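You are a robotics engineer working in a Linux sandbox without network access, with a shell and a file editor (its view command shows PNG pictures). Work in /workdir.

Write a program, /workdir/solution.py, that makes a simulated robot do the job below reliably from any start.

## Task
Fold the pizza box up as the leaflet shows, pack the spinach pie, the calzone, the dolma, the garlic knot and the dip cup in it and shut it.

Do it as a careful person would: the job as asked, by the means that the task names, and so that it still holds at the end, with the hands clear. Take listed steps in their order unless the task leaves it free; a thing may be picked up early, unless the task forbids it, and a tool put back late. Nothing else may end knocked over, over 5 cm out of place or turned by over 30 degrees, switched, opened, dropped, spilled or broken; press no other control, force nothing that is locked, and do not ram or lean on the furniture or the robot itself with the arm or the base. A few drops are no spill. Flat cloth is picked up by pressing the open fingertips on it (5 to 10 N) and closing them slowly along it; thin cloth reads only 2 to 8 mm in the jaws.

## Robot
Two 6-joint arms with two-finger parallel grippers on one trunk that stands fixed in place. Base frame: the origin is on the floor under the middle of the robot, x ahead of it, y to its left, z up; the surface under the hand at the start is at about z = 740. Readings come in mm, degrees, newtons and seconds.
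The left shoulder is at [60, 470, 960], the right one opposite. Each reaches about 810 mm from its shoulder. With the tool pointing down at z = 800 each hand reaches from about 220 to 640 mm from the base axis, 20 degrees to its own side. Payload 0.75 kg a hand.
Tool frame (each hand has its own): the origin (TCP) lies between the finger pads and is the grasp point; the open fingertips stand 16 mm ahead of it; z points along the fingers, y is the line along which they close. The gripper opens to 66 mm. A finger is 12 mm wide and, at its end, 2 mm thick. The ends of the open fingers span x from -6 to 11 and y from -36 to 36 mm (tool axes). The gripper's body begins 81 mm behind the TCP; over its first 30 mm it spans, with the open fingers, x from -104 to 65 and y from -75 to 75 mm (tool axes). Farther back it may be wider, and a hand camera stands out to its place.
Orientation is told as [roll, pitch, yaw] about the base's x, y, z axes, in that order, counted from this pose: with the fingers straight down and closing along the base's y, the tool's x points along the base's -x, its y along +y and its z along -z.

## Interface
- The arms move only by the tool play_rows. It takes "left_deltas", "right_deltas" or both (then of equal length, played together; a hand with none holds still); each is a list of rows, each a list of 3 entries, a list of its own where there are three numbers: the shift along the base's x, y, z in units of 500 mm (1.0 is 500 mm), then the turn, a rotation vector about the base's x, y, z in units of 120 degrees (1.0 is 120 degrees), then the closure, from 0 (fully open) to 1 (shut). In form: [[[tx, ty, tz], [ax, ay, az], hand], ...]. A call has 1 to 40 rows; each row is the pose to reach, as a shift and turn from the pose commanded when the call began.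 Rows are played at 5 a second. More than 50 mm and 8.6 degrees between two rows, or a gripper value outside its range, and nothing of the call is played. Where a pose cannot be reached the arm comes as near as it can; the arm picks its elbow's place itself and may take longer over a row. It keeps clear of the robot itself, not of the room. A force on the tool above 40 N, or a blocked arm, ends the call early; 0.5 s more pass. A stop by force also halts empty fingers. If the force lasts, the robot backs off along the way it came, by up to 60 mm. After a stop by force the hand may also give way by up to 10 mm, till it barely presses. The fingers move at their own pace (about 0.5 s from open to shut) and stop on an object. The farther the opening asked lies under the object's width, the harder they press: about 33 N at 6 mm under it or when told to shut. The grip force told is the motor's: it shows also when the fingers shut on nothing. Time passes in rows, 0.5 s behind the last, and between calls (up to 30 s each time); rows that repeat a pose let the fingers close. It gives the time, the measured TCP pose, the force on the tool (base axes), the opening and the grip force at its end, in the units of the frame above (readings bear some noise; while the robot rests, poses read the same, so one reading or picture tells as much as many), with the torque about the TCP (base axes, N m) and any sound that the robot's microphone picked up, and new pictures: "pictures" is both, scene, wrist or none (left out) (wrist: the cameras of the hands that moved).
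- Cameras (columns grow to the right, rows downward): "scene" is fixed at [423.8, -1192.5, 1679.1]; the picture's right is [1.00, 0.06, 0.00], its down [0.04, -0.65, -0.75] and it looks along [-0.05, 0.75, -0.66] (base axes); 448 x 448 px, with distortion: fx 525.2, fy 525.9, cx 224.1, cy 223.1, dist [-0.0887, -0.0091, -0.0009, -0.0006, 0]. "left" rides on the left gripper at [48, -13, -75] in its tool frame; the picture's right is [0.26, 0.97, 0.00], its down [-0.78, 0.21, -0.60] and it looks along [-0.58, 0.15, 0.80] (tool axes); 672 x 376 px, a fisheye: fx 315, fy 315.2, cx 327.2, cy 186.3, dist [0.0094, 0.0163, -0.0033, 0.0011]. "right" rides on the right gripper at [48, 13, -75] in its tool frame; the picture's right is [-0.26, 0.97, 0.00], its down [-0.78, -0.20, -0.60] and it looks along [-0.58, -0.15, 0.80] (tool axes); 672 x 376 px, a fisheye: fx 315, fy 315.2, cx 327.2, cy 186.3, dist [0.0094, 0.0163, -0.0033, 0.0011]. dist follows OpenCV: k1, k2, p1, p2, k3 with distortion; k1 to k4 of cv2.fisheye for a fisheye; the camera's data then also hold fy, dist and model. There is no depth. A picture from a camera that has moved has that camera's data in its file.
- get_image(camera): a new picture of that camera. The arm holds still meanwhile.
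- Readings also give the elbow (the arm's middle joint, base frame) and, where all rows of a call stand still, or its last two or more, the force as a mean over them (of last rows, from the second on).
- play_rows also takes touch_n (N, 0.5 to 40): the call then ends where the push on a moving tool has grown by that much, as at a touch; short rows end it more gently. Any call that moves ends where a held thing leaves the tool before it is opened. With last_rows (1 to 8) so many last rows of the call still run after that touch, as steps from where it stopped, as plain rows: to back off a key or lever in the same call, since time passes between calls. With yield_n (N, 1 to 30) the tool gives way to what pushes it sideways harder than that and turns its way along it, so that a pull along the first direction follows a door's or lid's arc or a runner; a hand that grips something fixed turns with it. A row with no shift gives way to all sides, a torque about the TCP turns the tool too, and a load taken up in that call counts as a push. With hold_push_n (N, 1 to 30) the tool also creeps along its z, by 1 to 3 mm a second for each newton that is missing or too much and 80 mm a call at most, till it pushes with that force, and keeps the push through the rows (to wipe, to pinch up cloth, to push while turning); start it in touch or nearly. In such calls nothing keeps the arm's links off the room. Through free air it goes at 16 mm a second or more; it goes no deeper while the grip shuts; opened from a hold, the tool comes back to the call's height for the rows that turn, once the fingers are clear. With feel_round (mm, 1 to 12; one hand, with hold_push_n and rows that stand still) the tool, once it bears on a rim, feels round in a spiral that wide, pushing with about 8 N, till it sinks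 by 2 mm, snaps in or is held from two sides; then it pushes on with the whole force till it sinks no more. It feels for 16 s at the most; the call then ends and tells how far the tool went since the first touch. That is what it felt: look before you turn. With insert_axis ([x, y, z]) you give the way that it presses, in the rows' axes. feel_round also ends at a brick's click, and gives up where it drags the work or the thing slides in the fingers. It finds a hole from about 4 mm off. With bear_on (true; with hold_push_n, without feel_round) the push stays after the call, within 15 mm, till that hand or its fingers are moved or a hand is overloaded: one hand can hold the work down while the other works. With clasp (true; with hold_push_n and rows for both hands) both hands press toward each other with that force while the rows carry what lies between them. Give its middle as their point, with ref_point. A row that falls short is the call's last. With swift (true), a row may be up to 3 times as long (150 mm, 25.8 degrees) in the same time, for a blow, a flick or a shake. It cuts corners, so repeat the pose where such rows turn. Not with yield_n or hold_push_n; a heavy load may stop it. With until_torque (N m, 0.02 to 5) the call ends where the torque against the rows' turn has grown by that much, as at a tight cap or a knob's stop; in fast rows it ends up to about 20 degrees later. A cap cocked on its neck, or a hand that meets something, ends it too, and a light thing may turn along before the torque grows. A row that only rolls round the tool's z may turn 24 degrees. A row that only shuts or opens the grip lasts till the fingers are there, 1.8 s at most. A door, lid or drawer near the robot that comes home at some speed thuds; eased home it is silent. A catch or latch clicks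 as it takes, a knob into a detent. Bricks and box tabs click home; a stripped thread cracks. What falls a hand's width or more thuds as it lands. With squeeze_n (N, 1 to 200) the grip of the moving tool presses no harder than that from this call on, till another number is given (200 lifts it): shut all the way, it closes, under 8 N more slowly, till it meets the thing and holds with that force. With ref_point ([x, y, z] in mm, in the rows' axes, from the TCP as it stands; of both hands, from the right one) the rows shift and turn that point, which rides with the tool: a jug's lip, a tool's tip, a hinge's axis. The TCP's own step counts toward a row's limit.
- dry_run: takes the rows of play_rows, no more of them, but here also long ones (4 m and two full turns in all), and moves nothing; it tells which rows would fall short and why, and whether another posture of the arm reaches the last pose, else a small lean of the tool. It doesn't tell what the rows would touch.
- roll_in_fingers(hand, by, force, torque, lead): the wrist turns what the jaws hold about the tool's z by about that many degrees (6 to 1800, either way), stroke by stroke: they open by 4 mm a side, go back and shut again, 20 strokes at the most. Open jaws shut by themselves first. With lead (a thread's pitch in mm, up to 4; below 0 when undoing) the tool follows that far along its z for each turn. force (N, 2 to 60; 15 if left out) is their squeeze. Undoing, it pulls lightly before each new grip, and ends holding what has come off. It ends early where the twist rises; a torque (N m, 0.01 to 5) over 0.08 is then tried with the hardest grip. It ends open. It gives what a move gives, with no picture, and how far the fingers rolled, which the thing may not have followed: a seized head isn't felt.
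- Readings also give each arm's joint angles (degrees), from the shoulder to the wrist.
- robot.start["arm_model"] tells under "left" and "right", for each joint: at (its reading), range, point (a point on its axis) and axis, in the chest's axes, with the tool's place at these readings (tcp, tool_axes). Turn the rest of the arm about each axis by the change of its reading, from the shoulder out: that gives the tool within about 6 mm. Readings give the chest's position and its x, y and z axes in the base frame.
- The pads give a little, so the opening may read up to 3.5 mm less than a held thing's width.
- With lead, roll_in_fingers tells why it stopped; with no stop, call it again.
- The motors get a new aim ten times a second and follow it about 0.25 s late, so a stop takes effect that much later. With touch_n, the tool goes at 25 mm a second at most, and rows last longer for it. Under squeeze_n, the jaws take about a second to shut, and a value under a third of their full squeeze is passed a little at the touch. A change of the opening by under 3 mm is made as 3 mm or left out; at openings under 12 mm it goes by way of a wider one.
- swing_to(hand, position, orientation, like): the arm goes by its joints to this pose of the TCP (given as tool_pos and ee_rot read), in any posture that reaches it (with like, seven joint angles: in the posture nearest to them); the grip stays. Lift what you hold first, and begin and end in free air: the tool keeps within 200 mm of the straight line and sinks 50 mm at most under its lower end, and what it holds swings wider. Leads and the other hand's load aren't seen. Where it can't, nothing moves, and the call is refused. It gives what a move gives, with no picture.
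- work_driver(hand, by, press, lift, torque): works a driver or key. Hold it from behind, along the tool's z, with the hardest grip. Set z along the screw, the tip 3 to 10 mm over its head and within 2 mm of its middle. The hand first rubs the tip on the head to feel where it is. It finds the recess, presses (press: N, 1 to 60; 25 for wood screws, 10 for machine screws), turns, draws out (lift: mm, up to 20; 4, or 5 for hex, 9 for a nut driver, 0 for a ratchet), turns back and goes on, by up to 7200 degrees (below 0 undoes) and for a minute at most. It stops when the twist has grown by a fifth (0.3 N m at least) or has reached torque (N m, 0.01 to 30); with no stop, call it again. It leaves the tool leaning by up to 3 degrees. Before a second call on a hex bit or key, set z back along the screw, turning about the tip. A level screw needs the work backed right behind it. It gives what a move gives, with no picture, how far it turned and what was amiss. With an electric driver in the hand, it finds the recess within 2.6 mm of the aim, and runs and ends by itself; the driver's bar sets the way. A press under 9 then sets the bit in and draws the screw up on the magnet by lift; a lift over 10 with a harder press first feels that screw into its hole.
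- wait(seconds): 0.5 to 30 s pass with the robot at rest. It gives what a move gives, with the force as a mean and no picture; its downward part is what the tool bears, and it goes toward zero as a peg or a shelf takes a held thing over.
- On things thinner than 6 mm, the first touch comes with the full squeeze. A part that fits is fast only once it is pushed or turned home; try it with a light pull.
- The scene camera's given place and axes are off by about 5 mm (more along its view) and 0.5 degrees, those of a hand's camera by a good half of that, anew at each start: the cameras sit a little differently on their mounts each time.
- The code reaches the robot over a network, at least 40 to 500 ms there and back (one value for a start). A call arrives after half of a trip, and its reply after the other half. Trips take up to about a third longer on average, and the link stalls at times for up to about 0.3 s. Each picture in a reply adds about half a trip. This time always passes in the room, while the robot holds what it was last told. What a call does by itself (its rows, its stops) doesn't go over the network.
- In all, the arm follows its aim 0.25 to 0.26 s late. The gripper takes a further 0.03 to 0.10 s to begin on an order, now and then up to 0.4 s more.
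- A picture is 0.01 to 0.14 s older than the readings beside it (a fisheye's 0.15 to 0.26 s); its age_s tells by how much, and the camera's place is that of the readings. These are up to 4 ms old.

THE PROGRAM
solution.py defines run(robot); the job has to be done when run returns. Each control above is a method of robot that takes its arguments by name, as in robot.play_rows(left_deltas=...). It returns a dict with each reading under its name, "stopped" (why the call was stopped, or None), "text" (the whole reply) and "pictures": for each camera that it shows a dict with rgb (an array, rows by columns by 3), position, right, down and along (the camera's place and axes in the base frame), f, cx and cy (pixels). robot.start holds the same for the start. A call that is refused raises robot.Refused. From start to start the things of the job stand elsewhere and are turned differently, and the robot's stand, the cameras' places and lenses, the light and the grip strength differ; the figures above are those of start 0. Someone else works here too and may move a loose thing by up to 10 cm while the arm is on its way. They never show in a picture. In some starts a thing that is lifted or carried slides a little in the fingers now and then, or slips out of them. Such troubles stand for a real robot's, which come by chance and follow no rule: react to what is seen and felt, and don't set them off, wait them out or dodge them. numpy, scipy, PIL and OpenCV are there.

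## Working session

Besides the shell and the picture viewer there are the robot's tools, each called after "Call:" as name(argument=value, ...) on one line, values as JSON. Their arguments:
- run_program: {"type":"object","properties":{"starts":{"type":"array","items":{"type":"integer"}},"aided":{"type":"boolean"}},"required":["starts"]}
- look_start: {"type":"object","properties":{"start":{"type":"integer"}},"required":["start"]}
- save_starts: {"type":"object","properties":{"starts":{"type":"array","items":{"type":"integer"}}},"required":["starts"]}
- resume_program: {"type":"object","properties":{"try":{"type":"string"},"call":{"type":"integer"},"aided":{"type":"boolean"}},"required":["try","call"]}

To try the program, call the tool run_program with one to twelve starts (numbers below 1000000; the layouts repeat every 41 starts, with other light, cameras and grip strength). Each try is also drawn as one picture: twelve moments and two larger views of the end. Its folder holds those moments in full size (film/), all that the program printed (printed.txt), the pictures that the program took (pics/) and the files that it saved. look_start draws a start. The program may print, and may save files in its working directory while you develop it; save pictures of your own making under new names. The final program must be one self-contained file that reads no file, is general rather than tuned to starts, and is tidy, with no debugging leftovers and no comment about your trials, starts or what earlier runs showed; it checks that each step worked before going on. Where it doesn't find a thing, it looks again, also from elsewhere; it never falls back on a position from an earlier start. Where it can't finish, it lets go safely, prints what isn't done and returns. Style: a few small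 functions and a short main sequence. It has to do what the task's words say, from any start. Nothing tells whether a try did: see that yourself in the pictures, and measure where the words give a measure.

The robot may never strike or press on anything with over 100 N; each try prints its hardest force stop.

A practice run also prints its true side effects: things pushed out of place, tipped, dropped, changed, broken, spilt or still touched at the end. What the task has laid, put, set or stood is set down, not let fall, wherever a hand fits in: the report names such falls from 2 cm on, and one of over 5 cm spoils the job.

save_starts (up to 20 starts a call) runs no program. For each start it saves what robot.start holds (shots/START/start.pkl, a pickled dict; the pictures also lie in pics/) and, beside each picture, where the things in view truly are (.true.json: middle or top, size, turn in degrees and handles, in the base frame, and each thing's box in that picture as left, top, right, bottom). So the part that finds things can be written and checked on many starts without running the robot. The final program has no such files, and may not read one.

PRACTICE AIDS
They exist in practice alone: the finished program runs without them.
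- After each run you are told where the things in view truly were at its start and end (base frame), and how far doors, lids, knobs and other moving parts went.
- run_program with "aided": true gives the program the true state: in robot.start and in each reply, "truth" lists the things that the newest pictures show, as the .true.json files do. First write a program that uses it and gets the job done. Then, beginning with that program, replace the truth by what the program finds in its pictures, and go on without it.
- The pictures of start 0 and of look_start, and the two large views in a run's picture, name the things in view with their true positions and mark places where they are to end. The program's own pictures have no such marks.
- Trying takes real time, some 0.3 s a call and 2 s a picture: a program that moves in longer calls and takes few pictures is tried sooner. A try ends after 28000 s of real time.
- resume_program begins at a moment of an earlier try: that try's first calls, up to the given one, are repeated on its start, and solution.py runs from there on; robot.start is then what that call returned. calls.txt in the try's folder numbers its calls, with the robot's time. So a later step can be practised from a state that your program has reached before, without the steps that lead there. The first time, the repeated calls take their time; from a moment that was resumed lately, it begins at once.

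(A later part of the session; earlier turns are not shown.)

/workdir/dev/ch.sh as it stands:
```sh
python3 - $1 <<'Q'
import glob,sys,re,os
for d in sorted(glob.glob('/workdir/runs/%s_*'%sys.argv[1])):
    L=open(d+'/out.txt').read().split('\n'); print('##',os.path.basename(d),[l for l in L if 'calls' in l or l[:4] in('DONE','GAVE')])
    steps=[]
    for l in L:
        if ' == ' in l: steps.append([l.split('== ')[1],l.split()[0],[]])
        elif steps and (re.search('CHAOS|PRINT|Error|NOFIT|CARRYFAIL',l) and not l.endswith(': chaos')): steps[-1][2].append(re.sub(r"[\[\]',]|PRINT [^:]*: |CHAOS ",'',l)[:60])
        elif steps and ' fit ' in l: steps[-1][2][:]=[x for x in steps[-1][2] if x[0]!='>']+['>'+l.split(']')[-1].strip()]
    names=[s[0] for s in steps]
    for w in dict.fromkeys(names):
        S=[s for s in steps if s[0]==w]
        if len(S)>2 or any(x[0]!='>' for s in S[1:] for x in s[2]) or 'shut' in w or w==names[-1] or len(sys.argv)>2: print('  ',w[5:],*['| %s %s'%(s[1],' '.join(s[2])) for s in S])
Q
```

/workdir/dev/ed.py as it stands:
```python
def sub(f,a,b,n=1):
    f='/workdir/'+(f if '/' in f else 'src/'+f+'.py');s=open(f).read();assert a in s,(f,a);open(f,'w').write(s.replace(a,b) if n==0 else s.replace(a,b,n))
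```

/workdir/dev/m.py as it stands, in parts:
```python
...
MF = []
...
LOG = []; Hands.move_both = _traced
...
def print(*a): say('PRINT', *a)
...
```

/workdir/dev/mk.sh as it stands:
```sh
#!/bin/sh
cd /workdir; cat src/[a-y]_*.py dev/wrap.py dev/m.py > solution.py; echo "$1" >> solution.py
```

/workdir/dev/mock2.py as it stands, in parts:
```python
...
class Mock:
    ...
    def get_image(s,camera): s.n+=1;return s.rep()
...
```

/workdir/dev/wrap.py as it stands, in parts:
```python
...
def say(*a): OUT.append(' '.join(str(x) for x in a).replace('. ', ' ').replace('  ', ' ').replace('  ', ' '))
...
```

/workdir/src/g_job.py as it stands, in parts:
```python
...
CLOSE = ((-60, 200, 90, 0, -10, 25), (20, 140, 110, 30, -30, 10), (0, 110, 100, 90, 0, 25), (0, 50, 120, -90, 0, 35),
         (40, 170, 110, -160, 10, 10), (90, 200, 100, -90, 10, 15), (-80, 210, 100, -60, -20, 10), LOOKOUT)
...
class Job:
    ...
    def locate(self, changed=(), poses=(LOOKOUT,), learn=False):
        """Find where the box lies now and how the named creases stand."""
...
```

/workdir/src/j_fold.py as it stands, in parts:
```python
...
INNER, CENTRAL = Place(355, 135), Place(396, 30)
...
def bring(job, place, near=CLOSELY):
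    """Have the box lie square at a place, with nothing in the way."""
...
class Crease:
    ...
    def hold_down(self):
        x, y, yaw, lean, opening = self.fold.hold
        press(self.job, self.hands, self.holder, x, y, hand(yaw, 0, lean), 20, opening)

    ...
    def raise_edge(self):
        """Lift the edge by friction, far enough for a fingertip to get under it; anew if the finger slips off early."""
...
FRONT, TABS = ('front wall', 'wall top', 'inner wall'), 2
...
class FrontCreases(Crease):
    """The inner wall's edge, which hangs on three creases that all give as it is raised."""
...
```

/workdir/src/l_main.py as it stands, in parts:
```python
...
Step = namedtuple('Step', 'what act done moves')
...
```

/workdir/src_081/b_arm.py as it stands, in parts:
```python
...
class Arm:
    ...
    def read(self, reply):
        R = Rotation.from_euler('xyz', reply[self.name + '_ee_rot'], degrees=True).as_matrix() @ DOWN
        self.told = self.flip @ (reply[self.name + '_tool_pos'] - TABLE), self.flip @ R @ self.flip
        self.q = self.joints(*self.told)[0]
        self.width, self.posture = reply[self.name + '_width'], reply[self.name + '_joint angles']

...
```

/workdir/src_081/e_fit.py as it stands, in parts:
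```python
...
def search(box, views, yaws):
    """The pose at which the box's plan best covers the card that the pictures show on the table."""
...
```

Call:
run_program(starts=[3,7,21,12], aided=true)

```text
start 3: the program ran to its end; ended at 2143 s after 749 calls; force stops 1, the hardest at 40 N; side effects: none; picture: runs/094_start3/film.png
truly, at the start (base frame, mm): pizza box middle [338.0, 74.0, 741.0], turned 153.0 degrees; spinach pie middle [271.0, 463.0, 751.0], turned 150.0 degrees; pizza box inside top [337.0, 72.0, 743.0], turned 153.0 degrees; calzone middle [409.0, 364.0, 751.0], turned -114.0 degrees; dolma middle [362.0, -304.0, 750.0], turned 98.0 degrees; garlic knot middle [426.0, -322.0, 751.0], turned -26.0 degrees; dip cup middle [232.0, 301.0, 752.0], turned 157.0 degrees; pizza box left back ear middle [385.0, -87.0, 741.0], turned to 0.0 degrees (shut 90.0, open 0.0); pizza box back wall middle [282.0, -34.0, 741.0], turned to -0.0 degrees (shut 90.0, open 0.0); pizza box left lid wing middle [322.0, -189.0, 741.0], turned to 0.0 degrees (shut 90.0, open 0.0); pizza box lid middle [229.0, -137.0, 741.0], turned to 0.0 degrees (shut 90.0, open 0.0); pizza box left side middle [441.0, 20.0, 741.0], turned to 0.0 degrees (shut 90.0, open 0.0); pizza box right back ear middle [180.0, 20.0, 741.0], turned to 0.0 degrees (shut 90.0, open 0.0); pizza box right lid wing middle [133.0, -91.0, 741.0], turned to 0.0 degrees (shut 90.0, open 0.0); pizza box inner wall middle [420.0, 230.0, 741.0], turned to 0.0 degrees (shut 90.0, open 0.0); pizza box right side middle [235.0, 127.0, 741.0], turned to 0.0 degrees (shut 90.0, open 0.0)
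truly, at the end (base frame, mm): pizza box middle [393.0, 19.0, 741.0], turned -177.0 degrees; pizza box inside top [393.0, 18.0, 743.0], turned -177.0 degrees; pizza box wall top middle [388.0, 113.0, 791.0], turned to 87.5 degrees (shut 90.0, open 0.0); pizza box front wall middle [387.0, 116.0, 766.0], turned to 89.4 degrees (shut 90.0, open 0.0); pizza box lid flap middle [388.0, 104.0, 764.0], turned to 85.3 degrees (shut 90.0, open 0.0); pizza box back wall middle [399.0, -78.0, 766.0], turned to 87.6 degrees (shut 90.0, open 0.0)
truly, parts that move: pizza box left back ear turns from 90 (shut) to 0 (open) degrees: 0 at the start, -74.2 to 157.5 on the way, 89.4 at the end; pizza box back wall turns from 90 (shut) to 0 (open) degrees: -0 at the start, -3.5 to 90.7 on the way, 87.6 at the end; pizza box left lid wing turns from 90 (shut) to 0 (open) degrees: 0 at the start, 0 to 168.1 on the way, 99.8 at the end; pizza box lid turns from 90 (shut) to 0 (open) degrees: 0 at the start, -1.5 to 94.4 on the way, 94.4 at the end; pizza box left side turns from 90 (shut) to 0 (open) degrees: 0 at the start, 0 to 159.5 on the way, 90 at the end; pizza box right back ear turns from 90 (shut) to 0 (open) degrees: 0 at the start, -64.2 to 158 on the way, 89.7 at the end; pizza box right lid wing turns from 90 (shut) to 0 (open) degrees: 0 at the start, 0 to 162.2 on the way, 96.7 at the end; pizza box inner wall turns from 90 (shut) to 0 (open) degrees: 0 at the start, -0.1 to 110.4 on the way, 91.7 at the end

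start 7: the program ran to its end; ended at 1524 s after 551 calls; force stops 0; side effects: none; picture: runs/094_start7/film.png
truly, at the start (base frame, mm): pizza box middle [329.0, -4.0, 741.0], turned -159.0 degrees; spinach pie middle [297.0, 339.0, 751.0], turned -12.0 degrees; pizza box inside top [329.0, -6.0, 743.0], turned -159.0 degrees; calzone middle [447.0, 321.0, 751.0], turned 36.0 degrees; dolma middle [236.0, -330.0, 750.0], turned -56.0 degrees; garlic knot middle [285.0, -485.0, 751.0], turned 79.0 degrees; dip cup middle [531.0, 201.0, 752.0], turned -20.0 degrees; pizza box back wall middle [373.0, -117.0, 741.0], turned to -0.0 degrees (shut 90.0, open 0.0); pizza box right back ear middle [264.0, -159.0, 741.0], turned to 0.0 degrees (shut 90.0, open 0.0); pizza box lid middle [414.0, -226.0, 741.0], turned to 0.0 degrees (shut 90.0, open 0.0); pizza box right side middle [220.0, -46.0, 741.0], turned to 0.0 degrees (shut 90.0, open 0.0); pizza box right lid wing middle [316.0, -267.0, 741.0], turned to 0.0 degrees (shut 90.0, open 0.0); pizza box left back ear middle [480.0, -75.0, 741.0], turned to 0.0 degrees (shut 90.0, open 0.0); pizza box left lid wing middle [515.0, -190.0, 741.0], turned to 0.0 degrees (shut 90.0, open 0.0); pizza box left side middle [437.0, 38.0, 741.0], turned to 0.0 degrees (shut 90.0, open 0.0); pizza box wall top middle [275.0, 135.0, 741.0], turned to -0.0 degrees (shut 90.0, open 0.0)
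truly, at the end (base frame, mm): pizza box middle [351.0, 152.0, 741.0], turned -179.0 degrees; spinach pie middle [402.0, 465.0, 751.0], turned -2.0 degrees; pizza box inside top [351.0, 151.0, 743.0], turned -179.0 degrees; calzone middle [324.0, 482.0, 751.0], turned 93.0 degrees; dolma middle [401.0, -434.0, 750.0], turned -91.0 degrees; garlic knot middle [285.0, -485.0, 751.0], turned 79.0 degrees; dip cup middle [484.0, 451.0, 752.0], turned 11.0 degrees; pizza box inner wall middle [348.0, 262.0, 800.0], turned to 81.5 degrees (shut 90.0, open 0.0); pizza box wall top middle [347.0, 280.0, 783.0], turned to 12.7 degrees (shut 90.0, open 0.0); pizza box front wall middle [348.0, 264.0, 761.0], turned to 52.2 degrees (shut 90.0, open 0.0); pizza box lid flap middle [360.0, -196.0, 748.0], turned to 0.5 degrees (shut 90.0, open 0.0); pizza box left front ear middle [410.0, 248.0, 765.0], turned to 88.6 degrees (shut 90.0, open 0.0); pizza box right front ear middle [287.0, 245.0, 765.0], turned to 88.6 degrees (shut 90.0, open 0.0); pizza box lid middle [357.0, -85.0, 746.0], turned to -1.6 degrees (shut 90.0, open 0.0); pizza box right lid wing middle [251.0, -91.0, 746.0], turned to 0.2 degrees (shut 90.0, open 0.0); pizza box left lid wing middle [463.0, -85.0, 746.0], turned to 0.4 degrees (shut 90.0, open 0.0)
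truly, parts that move: pizza box back wall turns from 90 (shut) to 0 (open) degrees: -0 at the start, -3.7 to 23.4 on the way, 2.8 at the end; pizza box right back ear turns from 90 (shut) to 0 (open) degrees: 0 at the start, -59.2 to 158.5 on the way, 93.9 at the end; pizza box lid turns from 90 (shut) to 0 (open) degrees: 0 at the start, -2.3 to 3.2 on the way, -1.6 at the end; pizza box right side turns from 90 (shut) to 0 (open) degrees: 0 at the start, 0 to 154.8 on the way, 91.9 at the end; pizza box right lid wing turns from 90 (shut) to 0 (open) degrees: 0 at the start, 0 to 0.4 on the way, 0.2 at the end; pizza box left back ear turns from 90 (shut) to 0 (open) degrees: 0 at the start, -76.2 to 157.4 on the way, 93.3 at the end; pizza box left lid wing turns from 90 (shut) to 0 (open) degrees: 0 at the start, 0 to 0.8 on the way, 0.4 at the end; pizza box left side turns from 90 (shut) to 0 (open) degrees: 0 at the start, 0 to 160.1 on the way, 91.9 at the end

start 21: the program ran to its end; ended at 2245 s after 803 calls; force stops 0; side effects: none; picture: runs/094_start21/film.png
truly, at the start (base frame, mm): pizza box middle [402.0, -59.0, 741.0], turned 12.0 degrees; spinach pie middle [604.0, 326.0, 751.0], turned 136.0 degrees; pizza box inside top [401.0, -58.0, 743.0], turned 12.0 degrees; calzone middle [451.0, 350.0, 751.0], turned -53.0 degrees; dolma middle [287.0, -296.0, 750.0], turned 47.0 degrees; garlic knot middle [240.0, -199.0, 751.0], turned 43.0 degrees; dip cup middle [331.0, 458.0, 752.0], turned -72.0 degrees; pizza box left side middle [288.0, -84.0, 741.0], turned to 0.0 degrees (shut 90.0, open 0.0); pizza box left back ear middle [262.0, 34.0, 741.0], turned to 0.0 degrees (shut 90.0, open 0.0); pizza box left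 front ear middle [314.0, -204.0, 741.0], turned to -0.0 degrees (shut 90.0, open 0.0); pizza box lid middle [351.0, 173.0, 741.0], turned to 0.0 degrees (shut 90.0, open 0.0); pizza box right lid wing middle [454.0, 199.0, 741.0], turned to 0.0 degrees (shut 90.0, open 0.0); pizza box lid flap middle [327.0, 281.0, 741.0], turned to 0.0 degrees (shut 90.0, open 0.0); pizza box back wall middle [376.0, 59.0, 741.0], turned to -0.0 degrees (shut 90.0, open 0.0); pizza box front wall middle [428.0, -178.0, 741.0], turned to -0.0 degrees (shut 90.0, open 0.0); pizza box wall top middle [434.0, -205.0, 741.0], turned to -0.0 degrees (shut 90.0, open 0.0)
truly, at the end (base frame, mm): pizza box inside top [393.0, -18.0, 743.0], turned -2.0 degrees; pizza box wall top middle [389.0, -113.0, 791.0], turned to 90.1 degrees (shut 90.0, open 0.0); pizza box front wall middle [389.0, -117.0, 766.0], turned to 89.4 degrees (shut 90.0, open 0.0); pizza box inner wall middle [389.0, -109.0, 766.0], turned to 89.1 degrees (shut 90.0, open 0.0); pizza box back wall middle [397.0, 78.0, 766.0], turned to 87.9 degrees (shut 90.0, open 0.0)
truly, parts that move: pizza box left side turns from 90 (shut) to 0 (open) degrees: 0 at the start, 0 to 155.2 on the way, 89.9 at the end; pizza box left back ear turns from 90 (shut) to 0 (open) degrees: 0 at the start, -60.6 to 158.3 on the way, 90 at the end; pizza box left front ear turns from 90 (shut) to 0 (open) degrees: -0 at the start, -60.6 to 148.4 on the way, 89.6 at the end; pizza box lid turns from 90 (shut) to 0 (open) degrees: 0 at the start, -1.3 to 94.1 on the way, 94.1 at the end; pizza box right lid wing turns from 90 (shut) to 0 (open) degrees: 0 at the start, 0 to 160.7 on the way, 95.3 at the end; pizza box lid flap turns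 from 90 (shut) to 0 (open) degrees: 0 at the start, 0 to 120.6 on the way, 85.7 at the end; pizza box back wall turns from 90 (shut) to 0 (open) degrees: -0 at the start, -5.7 to 90.7 on the way, 87.9 at the end; pizza box front wall turns from 90 (shut) to 0 (open) degrees: -0 at the start, -0 to 90.5 on the way, 89.4 at the end

start 12: the program ran to its end; ended at 1901 s after 711 calls; force stops 1, the hardest at 40 N; side effects: none; picture: runs/094_start12/film.png
truly, at the start (base frame, mm): pizza box middle [384.0, 61.0, 741.0], turned -171.0 degrees; spinach pie middle [249.0, 341.0, 751.0], turned -58.0 degrees; pizza box inside top [385.0, 59.0, 743.0], turned -171.0 degrees; calzone middle [626.0, 306.0, 751.0], turned 12.0 degrees; dolma middle [325.0, -419.0, 750.0], turned 70.0 degrees; garlic knot middle [259.0, -406.0, 751.0], turned 44.0 degrees; dip cup middle [492.0, 283.0, 752.0], turned -177.0 degrees; pizza box left front ear middle [479.0, 200.0, 741.0], turned to -0.0 degrees (shut 90.0, open 0.0); pizza box inner wall middle [356.0, 235.0, 741.0], turned to 0.0 degrees (shut 90.0, open 0.0); pizza box wall top middle [361.0, 208.0, 741.0], turned to -0.0 degrees (shut 90.0, open 0.0); pizza box front wall middle [365.0, 181.0, 741.0], turned to -0.0 degrees (shut 90.0, open 0.0); pizza box right back ear middle [289.0, -77.0, 741.0], turned to 0.0 degrees (shut 90.0, open 0.0); pizza box right lid wing middle [318.0, -194.0, 741.0], turned to 0.0 degrees (shut 90.0, open 0.0); pizza box left side middle [499.0, 79.0, 741.0], turned to 0.0 degrees (shut 90.0, open 0.0); pizza box back wall middle [404.0, -59.0, 741.0], turned to -0.0 degrees (shut 90.0, open 0.0); pizza box lid middle [422.0, -173.0, 741.0], turned to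 0.0 degrees (shut 90.0, open 0.0)
truly, at the end (base frame, mm): pizza box middle [393.0, 27.0, 741.0], turned -174.0 degrees; pizza box inside top [394.0, 25.0, 743.0], turned -174.0 degrees; pizza box wall top middle [384.0, 120.0, 791.0], turned to 89.0 degrees (shut 90.0, open 0.0); pizza box front wall middle [383.0, 123.0, 766.0], turned to 89.4 degrees (shut 90.0, open 0.0); pizza box inner wall middle [384.0, 116.0, 767.0], turned to 90.2 degrees (shut 90.0, open 0.0); pizza box lid flap middle [384.0, 112.0, 764.0], turned to 86.1 degrees (shut 90.0, open 0.0); pizza box back wall middle [404.0, -70.0, 766.0], turned to 88.2 degrees (shut 90.0, open 0.0)
truly, parts that move: pizza box left front ear turns from 90 (shut) to 0 (open) degrees: -0 at the start, -73.9 to 149.3 on the way, 89.6 at the end; pizza box inner wall turns from 90 (shut) to 0 (open) degrees: 0 at the start, -0.1 to 110 on the way, 90.2 at the end; pizza box wall top turns from 90 (shut) to 0 (open) degrees: -0 at the start, -0.1 to 97 on the way, 89 at the end; pizza box front wall turns from 90 (shut) to 0 (open) degrees: -0 at the start, -0 to 90.5 on the way, 89.4 at the end; pizza box right back ear turns from 90 (shut) to 0 (open) degrees: 0 at the start, -69.8 to 158.9 on the way, 90 at the end; pizza box right lid wing turns from 90 (shut) to 0 (open) degrees: 0 at the start, 0 to 161.5 on the way, 96.2 at the end; pizza box left side turns from 90 (shut) to 0 (open) degrees: 0 at the start, 0 to 159.4 on the way, 90.5 at the end; pizza box back wall turns from 90 (shut) to 0 (open) degrees: -0 at the start, -2.7 to 90.7 on the way, 88.2 at the end
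```

```bash
cd /workdir; sh dev/ch.sh 094
```

```text
## 094_start12 ['DONE', '711 calls 817 s real']
   the front wall in | 346 fold_front roll_front raise_edge 1 9 >fw=2/0 wt=-4/-0 iw=-2/-0 | 366 stopped in row 2 (right hand): the force on the tool passed  >fw=87/90 wt=90/81 iw=90/98
   the lid | 647 shut tuck_flap both 0 10 >bw=49/47 lid=102/33 flap=45/64 | 675 the box has been moved 680 NOFIT 296 0.085 392 25 3. -0.6 -1.7 -0.3 bw=49/nan lid=1 >bw=45/nan lid=36/33 flap=45/64 | 680 >bw=91/88 lid=88/94 flap=85/86
## 094_start21 ['DONE', '803 calls 930 s real']
   the lid | 747 shut raise_lid 0 5 >bw=1/nan lid=-2/-0 flap=64/63 | 766 >bw=88/88 lid=95/94 flap=85/86 fbe=96/90 nbe=95/90
## 094_start3 ['DONE', '749 calls 892 s real']
   the flap up | 483 fold_up sweep seat _travel travel 0 2 >flap=16/16 | 505 stopped in row 19 (left hand): the force on the tool passed  >flap=140/64 ffe=85/90
   the lid | 691 shut raise_lid 4 11 >bw=1/11 lid=-1/-0 flap=62/63 | 712 >bw=89/88 lid=92/94 flap=85/85 fbe=94/89 nbe=94/90
## 094_start7 ['GAVE UP could not roll the front wall in in 5 tries', '551 calls 654 s real']
   the front wall in | 401 fold_front roll_front raise_edge seat 6 7 >fw=2/0 wt=-4/-0 iw=-2/-0 | 435 >fw=50/52 wt=47/12 iw=86/80 | 465 >fw=49/52 wt=27/11 iw=70/80 | 490 >fw=49/52 wt=42/14 iw=63/82 | 530 >fw=50/52 wt=25/13 iw=82/82
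```

```bash
cd /workdir && awk '$1>=396 && $1<=490' runs/094_start7/out.txt | cut -c1-120; awk '$1>=401 && $1<=462' runs/094_start7/log.txt | grep -E "^[0-9]+ [FK] " | grep -v "w6[56]" | cut -c1-70 | head -70
```

```text
401 fit 392 0.001 [350 148 3.] [-1 -0.9 0 ] ffe=91/89
401 == roll the front wall in
416 fit 393 0.001 [356 130 -0.] [-1 -1.1 -0.1]
426 STOP stopped in row 1 (left hand): the force on the tool changed by as much as was asked; the commanded pose now li
430 anchor left [-1 -1 0.]
433 anchor right [0 1 2.]
435 fit 402 0.001 [357 130 -0.] [-1 -1.4 0.1] fw=2/0 wt=-4/-0 iw=-2/-0
435 == roll the front wall in
465 fit 430 0.001 [350 140 0.] [-0.7 -2.5 0.4] fw=50/52 wt=47/12 iw=86/80
465 == roll the front wall in
473 STOP stopped in row 6 (left hand): the held thing left the tool; the commanded pose is now the measured one
485 anchor left [ -6 -12 -5.]
488 anchor right [0 4 5.]
490 fit 449 0.001 [344 150 0.] [-1.5 -2.3 0 ] fw=49/52 wt=27/11 iw=70/80
490 == roll the front wall in
402 F [348 198 80.] e[-1.2 -0.5 0.7] F[0 0 0.] w0.0 
404 F [348 198 20.] e[-1 -1 1.4] F[0 0 0.] w0.0 
405 F [348 198 4.] e[-3.8 1.2 -2.7] F[ 0 0 -10.] w0.0 
407 K [361 -82 80.] e[ 0.5 -0.3 0.4] F[0 0 0.] w0.0 
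409 K [361 -82 20.] e[0.3 0.9 0.8] F[0 0 0.] w0.0 
410 K [361 -82 4.] e[-2 -1.4 -1.1] F[ 0 0 -10.] w0.0 
412 F [359 178 4.] e[-3.2 2.7 -2.7] F[ 2 -3 -10.] w0.0 
412 K [ 352 -102 4.] e[-1.2 -1.4 -1.1] F[ -1 -3 -10.] w0.0 
413 F [359 178 29.] e[-0.2 0.5 0.7] F[0 0 0.] w0.0 
413 K [ 352 -102 29.] e[ 0.6 -0.5 -1.6] F[0 0 0.] w0.0 
417 K [ 0 -45 80.] e[0.1 0.6 0.4] F[0 0 0.] w0.0 
419 K [ 0 -45 20.] e[ 0.7 -0.6 0.5] F[0 0 0.] w0.0 
420 K [ 0 -45 4.] e[ 0.7 -1.5 -0.6] F[ 0 0 -20.] w0.0 
422 F [ -0 175 24.] e[-0.7 1.2 1.6] F[0 0 0.] w58.1 
423 F [ -0 175 12.] e[-0.2 1.1 1 ] F[0 0 0.] w58.1 
423 K [ 0 -45 4.] e[ 0.9 -1.2 -0.6] F[ 0 0 -20.] w0.0 
424 F [ -0 175 4.] e[-4 3.3 -2.4] F[ 0 0 -7.] w58.1 
424 K [ 0 -45 4.] e[ 0.9 -1.1 -0.6] F[ 0 0 -20.] w0.0 
428 K [356 65 45.] e[-1 -0.5 -4.2] F[0 0 0.] w8.1 
432 K [ 0 -65 87.] e[-1 -1.7 -3.4] F[0 0 0.] w8.1 
436 K [ -0 -45 80.] e[ 0.4 -0.9 -0.6] F[0 0 0.] w0.0 
438 K [ -0 -45 20.] e[-0.1 -0.4 -0.5] F[0 0 0.] w0.0 
439 K [ -0 -45 4.] e[-0.6 -1.2 -0.6] F[ 0 0 -20.] w0.0 
441 F [ -0 175 24.] e[-1.3 0.3 1.5] F[0 0 0.] w58.1 
442 F [ -0 175 12.] e[-0.7 0.3 0.9] F[0 0 0.] w58.1 
442 K [ -0 -45 4.] e[-0.5 -1.1 -0.6] F[ 0 0 -20.] w0.0 
443 F [ -0 175 4.] e[-4 1.2 -2.4] F[ 0 0 -7.] w57.8 
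443 K [ -0 -45 4.] e[-0.4 -1 -0.7] F[ 0 0 -20.] w0.0 
444 F [ 0 169 4.] e[-4 -1.6 -2.2] F[ -0 -14 -4.] w61.0 
444 K [ -0 -45 4.] e[-0.3 -1.1 -1 ] F[ -0 8 -20.] w0.0 
445 F [ -4 157 39.] e[-0.1 -3.5 1 ] F[ -0 -14 -5.] w60.2 
445 K [ -0 -45 4.] e[-0.3 -1 -1 ] F[ -0 8 -20.] w0.0 
446 F [ -4 147 49.] e[-0.6 -7.2 0.6] F[ 0 -12 -9.] w59.1 
446 K [ -0 -45 4.] e[-0.3 -0.8 -0.9] F[ 0 7 -20.] w0.0 
447 F [ -4 177 41.] e[-0.7 -0.2 -0.4] F[0 0 0.] w58.1 
447 K [ -0 -45 4.] e[-0.3 -0.1 -0.6] F[ 0 0 -20.] w0.0 
448 F [ 0 196 0.] e[-2.8 0.3 0.2] F[0 0 0.] w0.0 
449 F [ 0 143 74.] e[-0.8 1.3 -0.8] F[ 0 -2 0.] w0.0 
450 F [ 0 103 65.] e[-1 -2.2 0.1] F[-0 -2 -2.] w60.5 
451 F [ 0 80 43.] e[-0.7 0.3 -1 ] F[-0 -0 -4.] w54.3 
452 F [-0 85 11.] e[ 0.1 4.3 -1.3] F[ 0 4 -2.] w28.4 
453 F [-0 85 3.] e[-3.2 0 -3.6] F[ 0 0 -7.] w28.4 
454 F [-0 86 5.] e[-3.1 -0.9 -1.3] F[0 0 0.] w29.2 
455 F [-0 95 4.] e[-5 -7.2 -2.9] F[ 0 0 -4.] w24.0 
456 F [ 0 94 5.] e[-5.2 -4.3 -2.4] F[ 0 0 -10.] w25.1 
457 F [ 0 94 5.] e[-6.6 -4 -5.8] F[ 0 0 -10.] w21.3 
458 F [ 0 94 5.] e[-7 -1.7 -2.8] F[ 0 0 -10.] w23.0 
459 F [ 0 94 5.] e[-6.7 -2.8 -6 ] F[ 0 0 -10.] w19.2 
460 F [ 0 94 5.] e[-6.9 -0.8 -2.4] F[ 0 0 -10.] w22.7 
461 F [ 0 93 75.] e[-11.3 -6.7 -13.5] F[0 0 0.] w38.6 
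```

```bash
cd /workdir && cat > solution.py <<'P'
def run(robot):
    r = robot.get_image(camera='scene')
    robot.get_image(camera='left'); robot.get_image(camera='right')
    for t in r.get('truth', []):
        if t['name'] in ('pizza box',) or abs(t.get('now', 0)) > 1: print(t['name'], t['centre'], t.get('now'), t.get('yaw'), t.get('tilt'))
P
python3 - <<'P'
import re
for d in ('094_start7','080_start1','080_start6','086_start2058','086_start2052'):
    L=open('/workdir/runs/%s/log.txt'%d).read().split('\n')
    i=[k for k,l in enumerate(L) if re.search(r'F \[ ?-?0 196 0',l)][0]
    print(d,*[re.sub(r'^\d+ F \[.*?\] |F\[.*?\] ','',l) for l in L[i-6:i+22] if re.match(r'\d+ F',l)][:12])
P
```

```text
094_start7 e[-0.6 -7.2 0.6] w59.1  e[-0.7 -0.2 -0.4] w58.1  e[-2.8 0.3 0.2] w0.0  e[-0.8 1.3 -0.8] w0.0  e[-1 -2.2 0.1] w60.5  e[-0.7 0.3 -1 ] w54.3  e[ 0.1 4.3 -1.3] w28.4  e[-3.2 0 -3.6] w28.4  e[-3.1 -0.9 -1.3] w29.2  e[-5 -7.2 -2.9] w24.0  e[-5.2 -4.3 -2.4] w25.1  e[-6.6 -4 -5.8] w21.3 
080_start1 e[-5.8 -9.1 -1.8] w58.5  e[1.1 1.2 0.2] w57.7  e[-2.1 1.6 -0.8] w0.0  e[-0.9 1 0.3] w0.0  e[-0.2 -1.2 -0.1] w59.9  e[-0.5 2.1 -1.9] w54.3  e[ 1 1.6 -0.3] w27.4  e[-0.2 -1.7 -1.2] w27.4  e[-0.6 -1.8 -0.7] w28.0  e[-0.4 -1.8 0.9] w8.7  e[-0.8 0.6 -0.7] w11.2  e[-1.1 -1.6 -2.2] w9.8 
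080_start6 e[ -6.9 -10.3 -1.7] w58.5  e[-0.7 -1.6 0.3] w58.1  e[-2.2 8.2 -0.6] w0.0  e[-1.6 1 -0.7] w0.0  e[-2 -1.1 0.2] w59.6  e[-1.5 3.4 -2.5] w53.7  e[-0.4 0.1 1.5] w25.5  e[-0.8 -1.4 -1.6] w26.2  e[-2 -1.3 -1.2] w28.6  e[-1.5 -1.4 0.2] w8.6  e[-1.8 0.9 -1.5] w11.0  e[-1.9 -1.6 -2.6] w9.9 
086_start2058 e[-6.1 -8.5 -1.3] w58.5  e[-0.4 -1.7 1.3] w57.8  e[-2 2.9 -0.5] w0.0  e[0.5 1 1.1] w0.0  e[-0.9 -1 -0.3] w60.5  e[-0.4 4.5 -2.4] w54.2  e[ 0.1 0.3 -1 ] w26.3  e[ 0.4 -0.5 -1.7] w27.6  e[-0.2 -1.1 -1.4] w29.5  e[-0.6 -0 0.4] w8.6  e[-0.5 2.2 -1.3] w11.1  e[-0.6 -0.1 -2.8] w9.8 
086_start2052 e[-4.6 -7.9 -2 ] w58.4  e[ 0.3 -1.1 0.7] w57.7  e[-3.4 0.4 -0.8] w0.0  e[0.2 1.6 0.2] w0.0  e[-1.6 -1.1 -0.4] w59.8  e[-1.3 4.4 -2.6] w53.6  e[0.1 1.4 0.9] w27.7  e[-2.1 -0.5 -3 ] w26.3  e[-2.5 -0.6 -2.2] w26.6  e[-2.3 -1.1 -0.9] w8.4  e[-2.3 1.2 -2.2] w10.8  e[-2.2 -1.5 -3.3] w9.7 
```

Call:
resume_program(try="094_start7", call=452, aided=true)

```text
start 7: the program ran to its end; ended at 1256 s after 3 calls; force stops 0; side effects: side box is still touched; side box inner is still touched; picture: runs/095_start7/film.png
truly, at the start (base frame, mm): pizza box middle [329.0, -4.0, 741.0], turned -159.0 degrees; spinach pie middle [297.0, 339.0, 751.0], turned -12.0 degrees; pizza box inside top [329.0, -6.0, 743.0], turned -159.0 degrees; calzone middle [447.0, 321.0, 751.0], turned 36.0 degrees; dolma middle [236.0, -330.0, 750.0], turned -56.0 degrees; garlic knot middle [285.0, -485.0, 751.0], turned 79.0 degrees; dip cup middle [531.0, 201.0, 752.0], turned -20.0 degrees; pizza box back wall middle [373.0, -117.0, 741.0], turned to -0.0 degrees (shut 90.0, open 0.0); pizza box right back ear middle [264.0, -159.0, 741.0], turned to 0.0 degrees (shut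 90.0, open 0.0); pizza box lid middle [414.0, -226.0, 741.0], turned to 0.0 degrees (shut 90.0, open 0.0); pizza box right side middle [220.0, -46.0, 741.0], turned to 0.0 degrees (shut 90.0, open 0.0); pizza box right lid wing middle [316.0, -267.0, 741.0], turned to 0.0 degrees (shut 90.0, open 0.0); pizza box left back ear middle [480.0, -75.0, 741.0], turned to 0.0 degrees (shut 90.0, open 0.0); pizza box left lid wing middle [515.0, -190.0, 741.0], turned to 0.0 degrees (shut 90.0, open 0.0); pizza box left side middle [437.0, 38.0, 741.0], turned to 0.0 degrees (shut 90.0, open 0.0); pizza box wall top middle [275.0, 135.0, 741.0], turned to -0.0 degrees (shut 90.0, open 0.0)
truly, at the end (base frame, mm): pizza box middle [358.0, 133.0, 741.0], turned 180.0 degrees; spinach pie middle [402.0, 465.0, 751.0], turned -2.0 degrees; pizza box inside top [358.0, 131.0, 743.0], turned 180.0 degrees; calzone middle [324.0, 482.0, 751.0], turned 93.0 degrees; dolma middle [401.0, -434.0, 750.0], turned -91.0 degrees; garlic knot middle [285.0, -485.0, 751.0], turned 79.0 degrees; dip cup middle [484.0, 451.0, 752.0], turned 11.0 degrees; pizza box front wall middle [359.0, 229.0, 766.0], turned to 90.2 degrees (shut 90.0, open 0.0); pizza box inner wall middle [359.0, 217.0, 774.0], turned to 130.5 degrees (shut 90.0, open 0.0); pizza box wall top middle [359.0, 227.0, 794.0], turned to 28.7 degrees (shut 90.0, open 0.0); pizza box back wall middle [357.0, 11.0, 742.0], turned to 0.2 degrees (shut 90.0, open 0.0); pizza box right back ear middle [294.0, 42.0, 766.0], turned to 94.5 degrees (shut 90.0, open 0.0); pizza box left back ear middle [422.0, 41.0, 766.0], turned to 93.9 degrees (shut 90.0, open 0.0); pizza box right side middle [267.0, 133.0, 766.0], turned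 to 89.9 degrees (shut 90.0, open 0.0); pizza box left side middle [450.0, 132.0, 766.0], turned to 90.3 degrees (shut 90.0, open 0.0); pizza box lid middle [357.0, -105.0, 742.0], turned to -0.2 degrees (shut 90.0, open 0.0)
truly, parts that move: pizza box back wall turns from 90 (shut) to 0 (open) degrees: -0 at the start, -3.7 to 0.3 on the way, 0.2 at the end; pizza box right back ear turns from 90 (shut) to 0 (open) degrees: 0 at the start, -59.2 to 158.5 on the way, 94.5 at the end; pizza box lid turns from 90 (shut) to 0 (open) degrees: 0 at the start, -0.2 to 3.2 on the way, -0.2 at the end; pizza box right side turns from 90 (shut) to 0 (open) degrees: 0 at the start, 0 to 154.8 on the way, 89.9 at the end; pizza box right lid wing turns from 90 (shut) to 0 (open) degrees: 0 at the start, 0 to 0.4 on the way, 0.3 at the end; pizza box left back ear turns from 90 (shut) to 0 (open) degrees: 0 at the start, -76.2 to 157.4 on the way, 93.9 at the end; pizza box left lid wing turns from 90 (shut) to 0 (open) degrees: 0 at the start, 0 to 0.8 on the way, 0.5 at the end; pizza box left side turns from 90 (shut) to 0 (open) degrees: 0 at the start, 0 to 160.1 on the way, 90.3 at the end
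pizza box [358.0, 132.0, 741.0] None 180.0 0
pizza box front wall [359.0, 229.0, 766.0] 90.2 None None
pizza box inner wall [359.0, 217.0, 774.0] 130.5 None None
pizza box wall top [359.0, 227.0, 794.0] 28.7 None None
pizza box left front ear [421.0, 225.0, 766.0] 89.8 None None
pizza box right front ear [297.0, 226.0, 766.0] 89.8 None None
pizza box right back ear [294.0, 42.0, 766.0] 94.5 None None
pizza box left back ear [422.0, 41.0, 766.0] 93.9 None None
pizza box right side [267.0, 133.0, 766.0] 89.9 None None
```

```bash
cd /workdir && sh dev/mk.sh "RESUME=('094_start7',435); LAST=4; TRIES=1; TRACE=('roll_front',)"; ls runs | grep "start7$" | tr '\n' ' '
```

```text
057_start7 060_start7 065_start7 067_start7 068_start7 069_start7 094_start7 095_start7 
```

Call:
resume_program(try="094_start7", call=435, aided=true)

```text
start 7: the program ran to its end; ended at 1332 s after 56 calls; force stops 0; side effects: none; picture: runs/096_start7/film.png
truly, at the start (base frame, mm): pizza box middle [329.0, -4.0, 741.0], turned -159.0 degrees; spinach pie middle [297.0, 339.0, 751.0], turned -12.0 degrees; pizza box inside top [329.0, -6.0, 743.0], turned -159.0 degrees; calzone middle [447.0, 321.0, 751.0], turned 36.0 degrees; dolma middle [236.0, -330.0, 750.0], turned -56.0 degrees; garlic knot middle [285.0, -485.0, 751.0], turned 79.0 degrees; dip cup middle [531.0, 201.0, 752.0], turned -20.0 degrees; pizza box back wall middle [373.0, -117.0, 741.0], turned to -0.0 degrees (shut 90.0, open 0.0); pizza box right back ear middle [264.0, -159.0, 741.0], turned to 0.0 degrees (shut 90.0, open 0.0); pizza box lid middle [414.0, -226.0, 741.0], turned to 0.0 degrees (shut 90.0, open 0.0); pizza box right side middle [220.0, -46.0, 741.0], turned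 to 0.0 degrees (shut 90.0, open 0.0); pizza box right lid wing middle [316.0, -267.0, 741.0], turned to 0.0 degrees (shut 90.0, open 0.0); pizza box left back ear middle [480.0, -75.0, 741.0], turned to 0.0 degrees (shut 90.0, open 0.0); pizza box left lid wing middle [515.0, -190.0, 741.0], turned to 0.0 degrees (shut 90.0, open 0.0); pizza box left side middle [437.0, 38.0, 741.0], turned to 0.0 degrees (shut 90.0, open 0.0); pizza box wall top middle [275.0, 135.0, 741.0], turned to -0.0 degrees (shut 90.0, open 0.0)
truly, at the end (base frame, mm): pizza box middle [359.0, 135.0, 742.0], turned 180.0 degrees; spinach pie middle [402.0, 465.0, 751.0], turned -2.0 degrees; pizza box inside top [359.0, 133.0, 743.0], turned 180.0 degrees; calzone middle [324.0, 482.0, 751.0], turned 93.0 degrees; dolma middle [401.0, -434.0, 750.0], turned -91.0 degrees; garlic knot middle [285.0, -485.0, 751.0], turned 79.0 degrees; dip cup middle [484.0, 451.0, 752.0], turned 11.0 degrees; pizza box wall top middle [360.0, 228.0, 791.0], turned to 90.5 degrees (shut 90.0, open 0.0); pizza box front wall middle [360.0, 231.0, 766.0], turned to 89.4 degrees (shut 90.0, open 0.0); pizza box inner wall middle [360.0, 224.0, 766.0], turned to 88.7 degrees (shut 90.0, open 0.0); pizza box lid flap middle [356.0, -214.0, 742.0], turned to 0.2 degrees (shut 90.0, open 0.0); pizza box right side middle [268.0, 135.0, 766.0], turned to 90.0 degrees (shut 90.0, open 0.0); pizza box left side middle [450.0, 134.0, 766.0], turned to 90.4 degrees (shut 90.0, open 0.0); pizza box lid middle [357.0, -103.0, 741.0], turned to 0.1 degrees (shut 90.0, open 0.0); pizza box right lid wing middle [251.0, -105.0, 742.0], turned to 0.3 degrees (shut 90.0, open 0.0); pizza box left lid wing middle [463.0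, -107.0, 742.0], turned to 0.5 degrees (shut 90.0, open 0.0)
truly, parts that move: pizza box back wall turns from 90 (shut) to 0 (open) degrees: -0 at the start, -3.7 to 0.3 on the way, -0.1 at the end; pizza box right back ear turns from 90 (shut) to 0 (open) degrees: 0 at the start, -59.2 to 158.5 on the way, 94.5 at the end; pizza box lid turns from 90 (shut) to 0 (open) degrees: 0 at the start, -0.1 to 3.2 on the way, 0.1 at the end; pizza box right side turns from 90 (shut) to 0 (open) degrees: 0 at the start, 0 to 154.8 on the way, 90 at the end; pizza box right lid wing turns from 90 (shut) to 0 (open) degrees: 0 at the start, 0 to 0.4 on the way, 0.3 at the end; pizza box left back ear turns from 90 (shut) to 0 (open) degrees: 0 at the start, -76.2 to 157.4 on the way, 93.9 at the end; pizza box left lid wing turns from 90 (shut) to 0 (open) degrees: 0 at the start, 0 to 0.8 on the way, 0.5 at the end; pizza box left side turns from 90 (shut) to 0 (open) degrees: 0 at the start, 0 to 160.1 on the way, 90.4 at the end
```

```bash
cd /workdir && cat > dev/fw.sh <<'P'
cut -c1-150 /workdir/runs/$1_*/out.txt | grep -v "^MF\|^edge"; python3 - $1 <<'Q'
import re,glob,sys
for f in sorted(glob.glob('/workdir/runs/%s_*/log.txt'%sys.argv[1])):
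  L=open(f).read().split('\n'); last=None; out=[]
  for k,l in enumerate(L):
    if re.match(r'\d+ F',l): last=l
    elif l.startswith(' ') and last and not re.search('w6[56]',last):
        d=dict(re.findall(r'(fw|wt|iw)=(-?\d+)',l)); p=re.findall(r'\[(.*?)\]',last)
        if d: out.append('(%s)%s/%s/%s'%(','.join(p[0].replace('.','').split()[1:]),d.get('fw','-'),d.get('wt','-'),d.get('iw','-')))
        last=None
  print(f[14:-8],*out)
Q
P
sh dev/fw.sh 096
```

```text
435 == roll the front wall in
480 fit 521 0.001 [359 132 -1.] [-0.6 -1.8 -0.1] fw=87/90 wt=90/79 iw=90/100
480 == press the front wall home
489 fit 515 0.001 [358 132 -0.] [-1 -2.3 -0 ] fw=87/89 wt=90/90 iw=90/89
DONE
491 calls 59 s real
096_start7 (168,11)3/-/- (167,18)3/5/5 (165,25)3/10/10 (162,33)3/15/14 (158,39)-/32/16 (153,45)-/40/16 (147,49)-/49/16 (177,41)-/21/2 (212,25)-/21/2 (210,0)-/21/2 (196,0)-/21/2 (197,9)-/21/2 (187,33)7/29/6 (169,56)17/39/10 (143,74)33/44/12 (132,77)48/43/11 (116,75)66/43/11 (103,65)76/49/14 (89,57)82/59/14 (85,51)80/70/14 (80,43)80/83/14 (77,35)85/94/14 (77,25)88/95/30 (80,18)88/97/42 (85,11)89/98/61 (85,3)89/97/61 (86,5)89/96/61 (95,4)90/72/109 (94,5)90/79/101 (93,75)90/79/100 (91,80)90/79/100 (91,62)90/79/100 (91,53)90/79/100 (91,52)89/90/89 (92,80)89/90/89
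```

```bash
cd /workdir && cat > solution.py <<'P'
def run(robot):
    pass
P
python3 - <<'P'
import re,glob
for d in sorted(glob.glob('/workdir/runs/07[014]_*')+glob.glob('/workdir/runs/080_*')+glob.glob('/workdir/runs/094_*')):
    L=[l for l in open(d+'/log.txt').read().split('\n') if re.match(r'\d+ F',l)]
    I=[k for k,l in enumerate(L) if re.search(r'F \[ ?-?0 196 0',l)]
    if not I: continue
    i=I[0]; y=lambda l:re.findall(r'e\[(.*?)\]',l)[0].split()[1:]
    print(d[14:],*['%s,%s'%tuple(y(l)) for l in L[i-4:i-1]+L[i+1:i+5]],sep=' ')
P
```

```text
070_start11 0.6,-0.4 -4.4,0.5 -8.7,-1.5 0.7,-0.9 -1.8,-1 2.6,-2.8 2.2,0.7
070_start13 -1.1,-0.3 -8.1,0.4 -7.4,-3 1.3,0.5 0.3,0.3 4.7,-2.5 0.4,1.2
070_start15 1.4,-1.8 -4.2,1.5 -6,0.9 0.4,0.3 -1.6,0.1 1.3,-1.6 2.1,0.3
070_start16 -1,-0.3 -7,0.9 -7.8,-1.5 2.1,-0 0,-0.3 3.8,-2.3 -0.7,1.1
070_start17 -0.3,-1.1 -9.4,1.1 -9.4,-1.7 0.9,-0.1 -0.9,0.6 3.5,-1.9 1.1,1.1
070_start18 1.2,-1.6 -7,1.3 -7.2,-1.4 0.8,0.8 -1.9,0.3 2.9,-2.9 1.4,1
070_start2 -0.6,-0.9 -8.4,1.2 -8.8,-2.3 1.3,-0.2 -0.1,-1.3 4.2,-2.9 0.9,0.7
070_start6 -1.8,-0 -4.1,1.2 -7.5,-1.1 1.2,0.2 -1,0.3 4.1,-2.5 0,1.1
071_start20 -1.2,-0.7 -2.7,-0.2 -5.6,0.6 2.1,-0.4 -0.9,1 2.8,-2.6 3.6,-0.3
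071_start21 -0.6,-1.1 -4.8,1.8 -6.1,0.6 1.3,-0.9 -0.2,-1.4 1.7,-2.3 4.2,-1.2
071_start23 -1.7,-0.5 -4.7,1.5 -7.5,1.4 -0.2,0.2 -1.2,2.4 2.8,-0.5 2.7,-0.6
071_start24 0.5,-1 -6.5,2 -7.9,-0.8 1.4,-0.1 -2.4,0.9 1.7,-2.4 2.1,-0.2
071_start26 -0.4,0 -6.4,1.8 -9.5,-1.1 1.2,-0.4 -1.9,0.9 2,-2.4 2,-1.1
071_start27 -0.6,-1.4 -4,0.6 -7,-0.8 1.6,0.5 -1.3,0.1 1.8,-1.3 1.9,1
071_start28 -0.5,-1.3 -4.1,1.5 -16.3,1.8 1.1,0.6 -1.5,0.6 0.8,-1.9 2.6,-1.1
071_start29 -0.1,-0.8 -6.4,0.2 -7.8,-2.4 1.5,-0.9 -0.5,-0.9 4.8,-2.6 0.1,0.2
071_start30 -0.9,-1.3 -5.2,1.4 -9.5,-1.2 0,1.1 -0.9,0.6 4.3,-2.7 -0,1
071_start6 -1.5,0.1 -6.1,1.5 -8.9,-0.6 0.2,0.2 -1.9,1.2 3.6,-2 -0.5,1.9
074_start31 -0.2,-1.2 -4.2,1.1 -7.4,-1 0.4,-0.4 -0.3,-0.2 4.9,-3 1.4,-0.4
074_start32 -0.1,-1.7 -8.8,2.3 -11.3,-2.1 1,-0.2 -2.9,0.5 1.1,-2.3 2.1,0.4
074_start33 0.2,-1.5 -8.4,-0 -8.7,-2.1 1.1,-0.3 -0.5,-0.5 3.8,-3 1.8,0.1
074_start34 -1,-0.3 -3.8,1 -15.7,0.8 1.4,-0.2 -0.5,0.5 3.9,-1.8 -0.1,0.3
074_start35 0.3,-1 -5,1.6 -9.8,-1.2 1.7,-0.1 -1.8,1 3.6,-1.2 0.8,0.9
074_start36 -0.7,-1.2 -10,2.5 -8,-0.7 1.7,0.6 -0.7,0.6 4.3,-0.6 0.9,1.1
074_start37 0.1,-1.4 -7.1,2.2 -7.6,0.1 -0.1,-0 -2,1.3 2.2,-1.3 2.7,-0.1
074_start38 0.9,-0.4 -4.8,0.4 -7.1,-2.3 0.6,-0.4 -1.6,-0.2 4.6,-2 0.6,-0.1
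074_start39 -2.4,-0.8 -8.5,1.4 -8.7,-1.9 1.6,0.1 -0.8,0.1 3.8,-2.2 -1.2,1.4
080_start1 -0.4,-0.2 -2.8,1 -9.1,-1.8 1,0.3 -1.2,-0.1 2.1,-1.9 1.6,-0.3
080_start19 -0.1,-1.4 -9,1 -8.6,-0.9 0.4,-0.9 -0.9,0.6 4.5,-3.9 1.4,-0
080_start2 -0.6,-1.4 -7.2,2.2 -8.6,-0.8 0.4,1.8 -0.2,-0 4.9,-2.1 1.3,0.9
080_start22 0.8,-1.2 -4.6,2.4 -6.8,-1.6 0.7,-0.1 -0.2,-0.1 5.1,-2.6 2.3,-0.1
080_start25 -0.6,-1.2 -6.2,1.9 -6.5,-1.9 1.9,0.3 -0.2,-0.8 5.7,-3.1 1.4,0.8
080_start3 0.3,-1.2 -4.1,0.8 -6,0.5 -0,-0.2 -2,0.9 1.4,-3.1 2.4,-1
080_start4 0.3,-1.3 -6.5,2.3 -8.3,-0.7 1.1,-0.2 -0.8,0.9 4.1,-2.8 1.7,0.8
080_start6 -1.4,-0.4 -7.5,2 -10.3,-1.7 1,-0.7 -1.1,0.2 3.4,-2.5 0.1,1.5
080_start9 -0.5,-0.6 -11.1,2 -8.8,-1.7 -0.2,0.2 -0.7,0.2 4,-2.5 0.1,-0.8
094_start12 -0.7,-0.9 -4.6,2.3 -6.6,1 0.1,0.3 -2.5,0.6 1.5,-2.1 2.2,0.2
094_start21 -0.7,-1.6 -7.6,1.5 -9.1,-1.1 1.1,-0.4 -1.3,0.3 5.2,-2.9 0.2,1.1
094_start3 0.2,-1.2 -6.2,2.9 -8.3,-0.4 -1.5,-1.3 -1.5,-0.5 -0.7,-0.1 0.2,0.6
094_start7 -1.6,-2.2 -3.5,1 -7.2,0.6 1.3,-0.8 -2.2,0.1 0.3,-1 4.3,-1.3
```

Call:
resume_program(try="094_start7", call=447, aided=true)

```text
start 7: the program ran to its end; ended at 1239 s after 0 calls; force stops 0; side effects: side box is still touched; picture: runs/097_start7/film.png
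truly, at the start (base frame, mm): pizza box middle [329.0, -4.0, 741.0], turned -159.0 degrees; spinach pie middle [297.0, 339.0, 751.0], turned -12.0 degrees; pizza box inside top [329.0, -6.0, 743.0], turned -159.0 degrees; calzone middle [447.0, 321.0, 751.0], turned 36.0 degrees; dolma middle [236.0, -330.0, 750.0], turned -56.0 degrees; garlic knot middle [285.0, -485.0, 751.0], turned 79.0 degrees; dip cup middle [531.0, 201.0, 752.0], turned -20.0 degrees; pizza box back wall middle [373.0, -117.0, 741.0], turned to -0.0 degrees (shut 90.0, open 0.0); pizza box right back ear middle [264.0, -159.0, 741.0], turned to 0.0 degrees (shut 90.0, open 0.0); pizza box lid middle [414.0, -226.0, 741.0], turned to 0.0 degrees (shut 90.0, open 0.0); pizza box right side middle [220.0, -46.0, 741.0], turned to 0.0 degrees (shut 90.0, open 0.0); pizza box right lid wing middle [316.0, -267.0, 741.0], turned to 0.0 degrees (shut 90.0, open 0.0); pizza box left back ear middle [480.0, -75.0, 741.0], turned to 0.0 degrees (shut 90.0, open 0.0); pizza box left lid wing middle [515.0, -190.0, 741.0], turned to 0.0 degrees (shut 90.0, open 0.0); pizza box left side middle [437.0, 38.0, 741.0], turned to 0.0 degrees (shut 90.0, open 0.0); pizza box wall top middle [275.0, 135.0, 741.0], turned to -0.0 degrees (shut 90.0, open 0.0)
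truly, at the end (base frame, mm): pizza box middle [358.0, 132.0, 741.0], turned 180.0 degrees; spinach pie middle [402.0, 465.0, 751.0], turned -2.0 degrees; pizza box inside top [358.0, 131.0, 743.0], turned 180.0 degrees; calzone middle [324.0, 482.0, 751.0], turned 93.0 degrees; dolma middle [401.0, -434.0, 750.0], turned -91.0 degrees; garlic knot middle [285.0, -485.0, 751.0], turned 79.0 degrees; dip cup middle [484.0, 451.0, 752.0], turned 11.0 degrees; pizza box inner wall middle [360.0, 307.0, 753.0], turned to 16.3 degrees (shut 90.0, open 0.0); pizza box wall top middle [360.0, 281.0, 742.0], turned to 8.3 degrees (shut 90.0, open 0.0); pizza box back wall middle [357.0, 11.0, 742.0], turned to 0.2 degrees (shut 90.0, open 0.0); pizza box right back ear middle [293.0, 42.0, 766.0], turned to 94.5 degrees (shut 90.0, open 0.0); pizza box left back ear middle [421.0, 40.0, 766.0], turned to 93.9 degrees (shut 90.0, open 0.0); pizza box front wall middle [359.0, 254.0, 742.0], turned to 0.1 degrees (shut 90.0, open 0.0); pizza box right side middle [267.0, 133.0, 766.0], turned to 89.9 degrees (shut 90.0, open 0.0); pizza box left side middle [450.0, 132.0, 766.0], turned to 90.3 degrees (shut 90.0, open 0.0); pizza box right front ear middle [297.0, 227.0, 766.0], turned to 88.0 degrees (shut 90.0, open 0.0)
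truly, parts that move: pizza box back wall turns from 90 (shut) to 0 (open) degrees: -0 at the start, -0 to 0.2 on the way, 0.2 at the end; pizza box right back ear turns from 90 (shut) to 0 (open) degrees: 0 at the start, 0 to 94.5 on the way, 94.5 at the end; pizza box lid turns from 90 (shut) to 0 (open) degrees: 0 at the start, -0.1 to 0 on the way, -0.1 at the end; pizza box right side turns from 90 (shut) to 0 (open) degrees: 0 at the start, 0 to 89.9 on the way, 89.9 at the end; pizza box right lid wing turns from 90 (shut) to 0 (open) degrees: 0 at the start, 0 to 0.3 on the way, 0.3 at the end; pizza box left back ear turns from 90 (shut) to 0 (open) degrees: 0 at the start, 0 to 94 on the way, 93.9 at the end; pizza box left lid wing turns from 90 (shut) to 0 (open) degrees: 0 at the start, 0 to 0.5 on the way, 0.5 at the end; pizza box left side turns from 90 (shut) to 0 (open) degrees: 0 at the start, 0 to 90.3 on the way, 90.3 at the end
```

```bash
cd /workdir/dev && python3 - <<'P'
from ed import sub
sub('j_fold','''    """The inner wall's edge, which hangs on three creases that all give as it is raised."""
''','''    """The inner wall's edge, which hangs on three creases that all give as it is raised.

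    The middle one has to take the bend. A push along the panel works against that, so it is eased as the edge rises.
    """
''')
sub('j_fold',"self.lift * normal - self.fold.push * along","self.lift * normal - np.clip(1.3 - angle / 55, .55, 1) * self.fold.push * along")
P
cd /workdir; cat > dev/raise.py <<'P'
def stages():
    def act(job):
        bring(job, INNER); c = FrontCreases(job, 'inner wall'); c.hold_down(); c.raise_edge(); job.robot.get_image(camera='scene')
        say('RAISED', [round(job.robot.fresh.get('pizza box ' + n, {}).get('now', -99)) for n in FRONT], [l.split('e[')[1].split(']')[0] for l in LOG if ' F ' in l][-4:-1]); raise SystemExit
    def m(job): bring(job, INNER); job.locate(poses=CLOSE, learn=True); job.measured = True
    return [[Step('m', m, lambda job: job.measured, [])], [Step('raise', act, lambda job: False, [])]]
_run = run
def run(robot):
    with suppress(SystemExit): _run(robot)
P
sh dev/mk.sh ""; cat dev/raise.py >> solution.py
```

```text
(no output)
```

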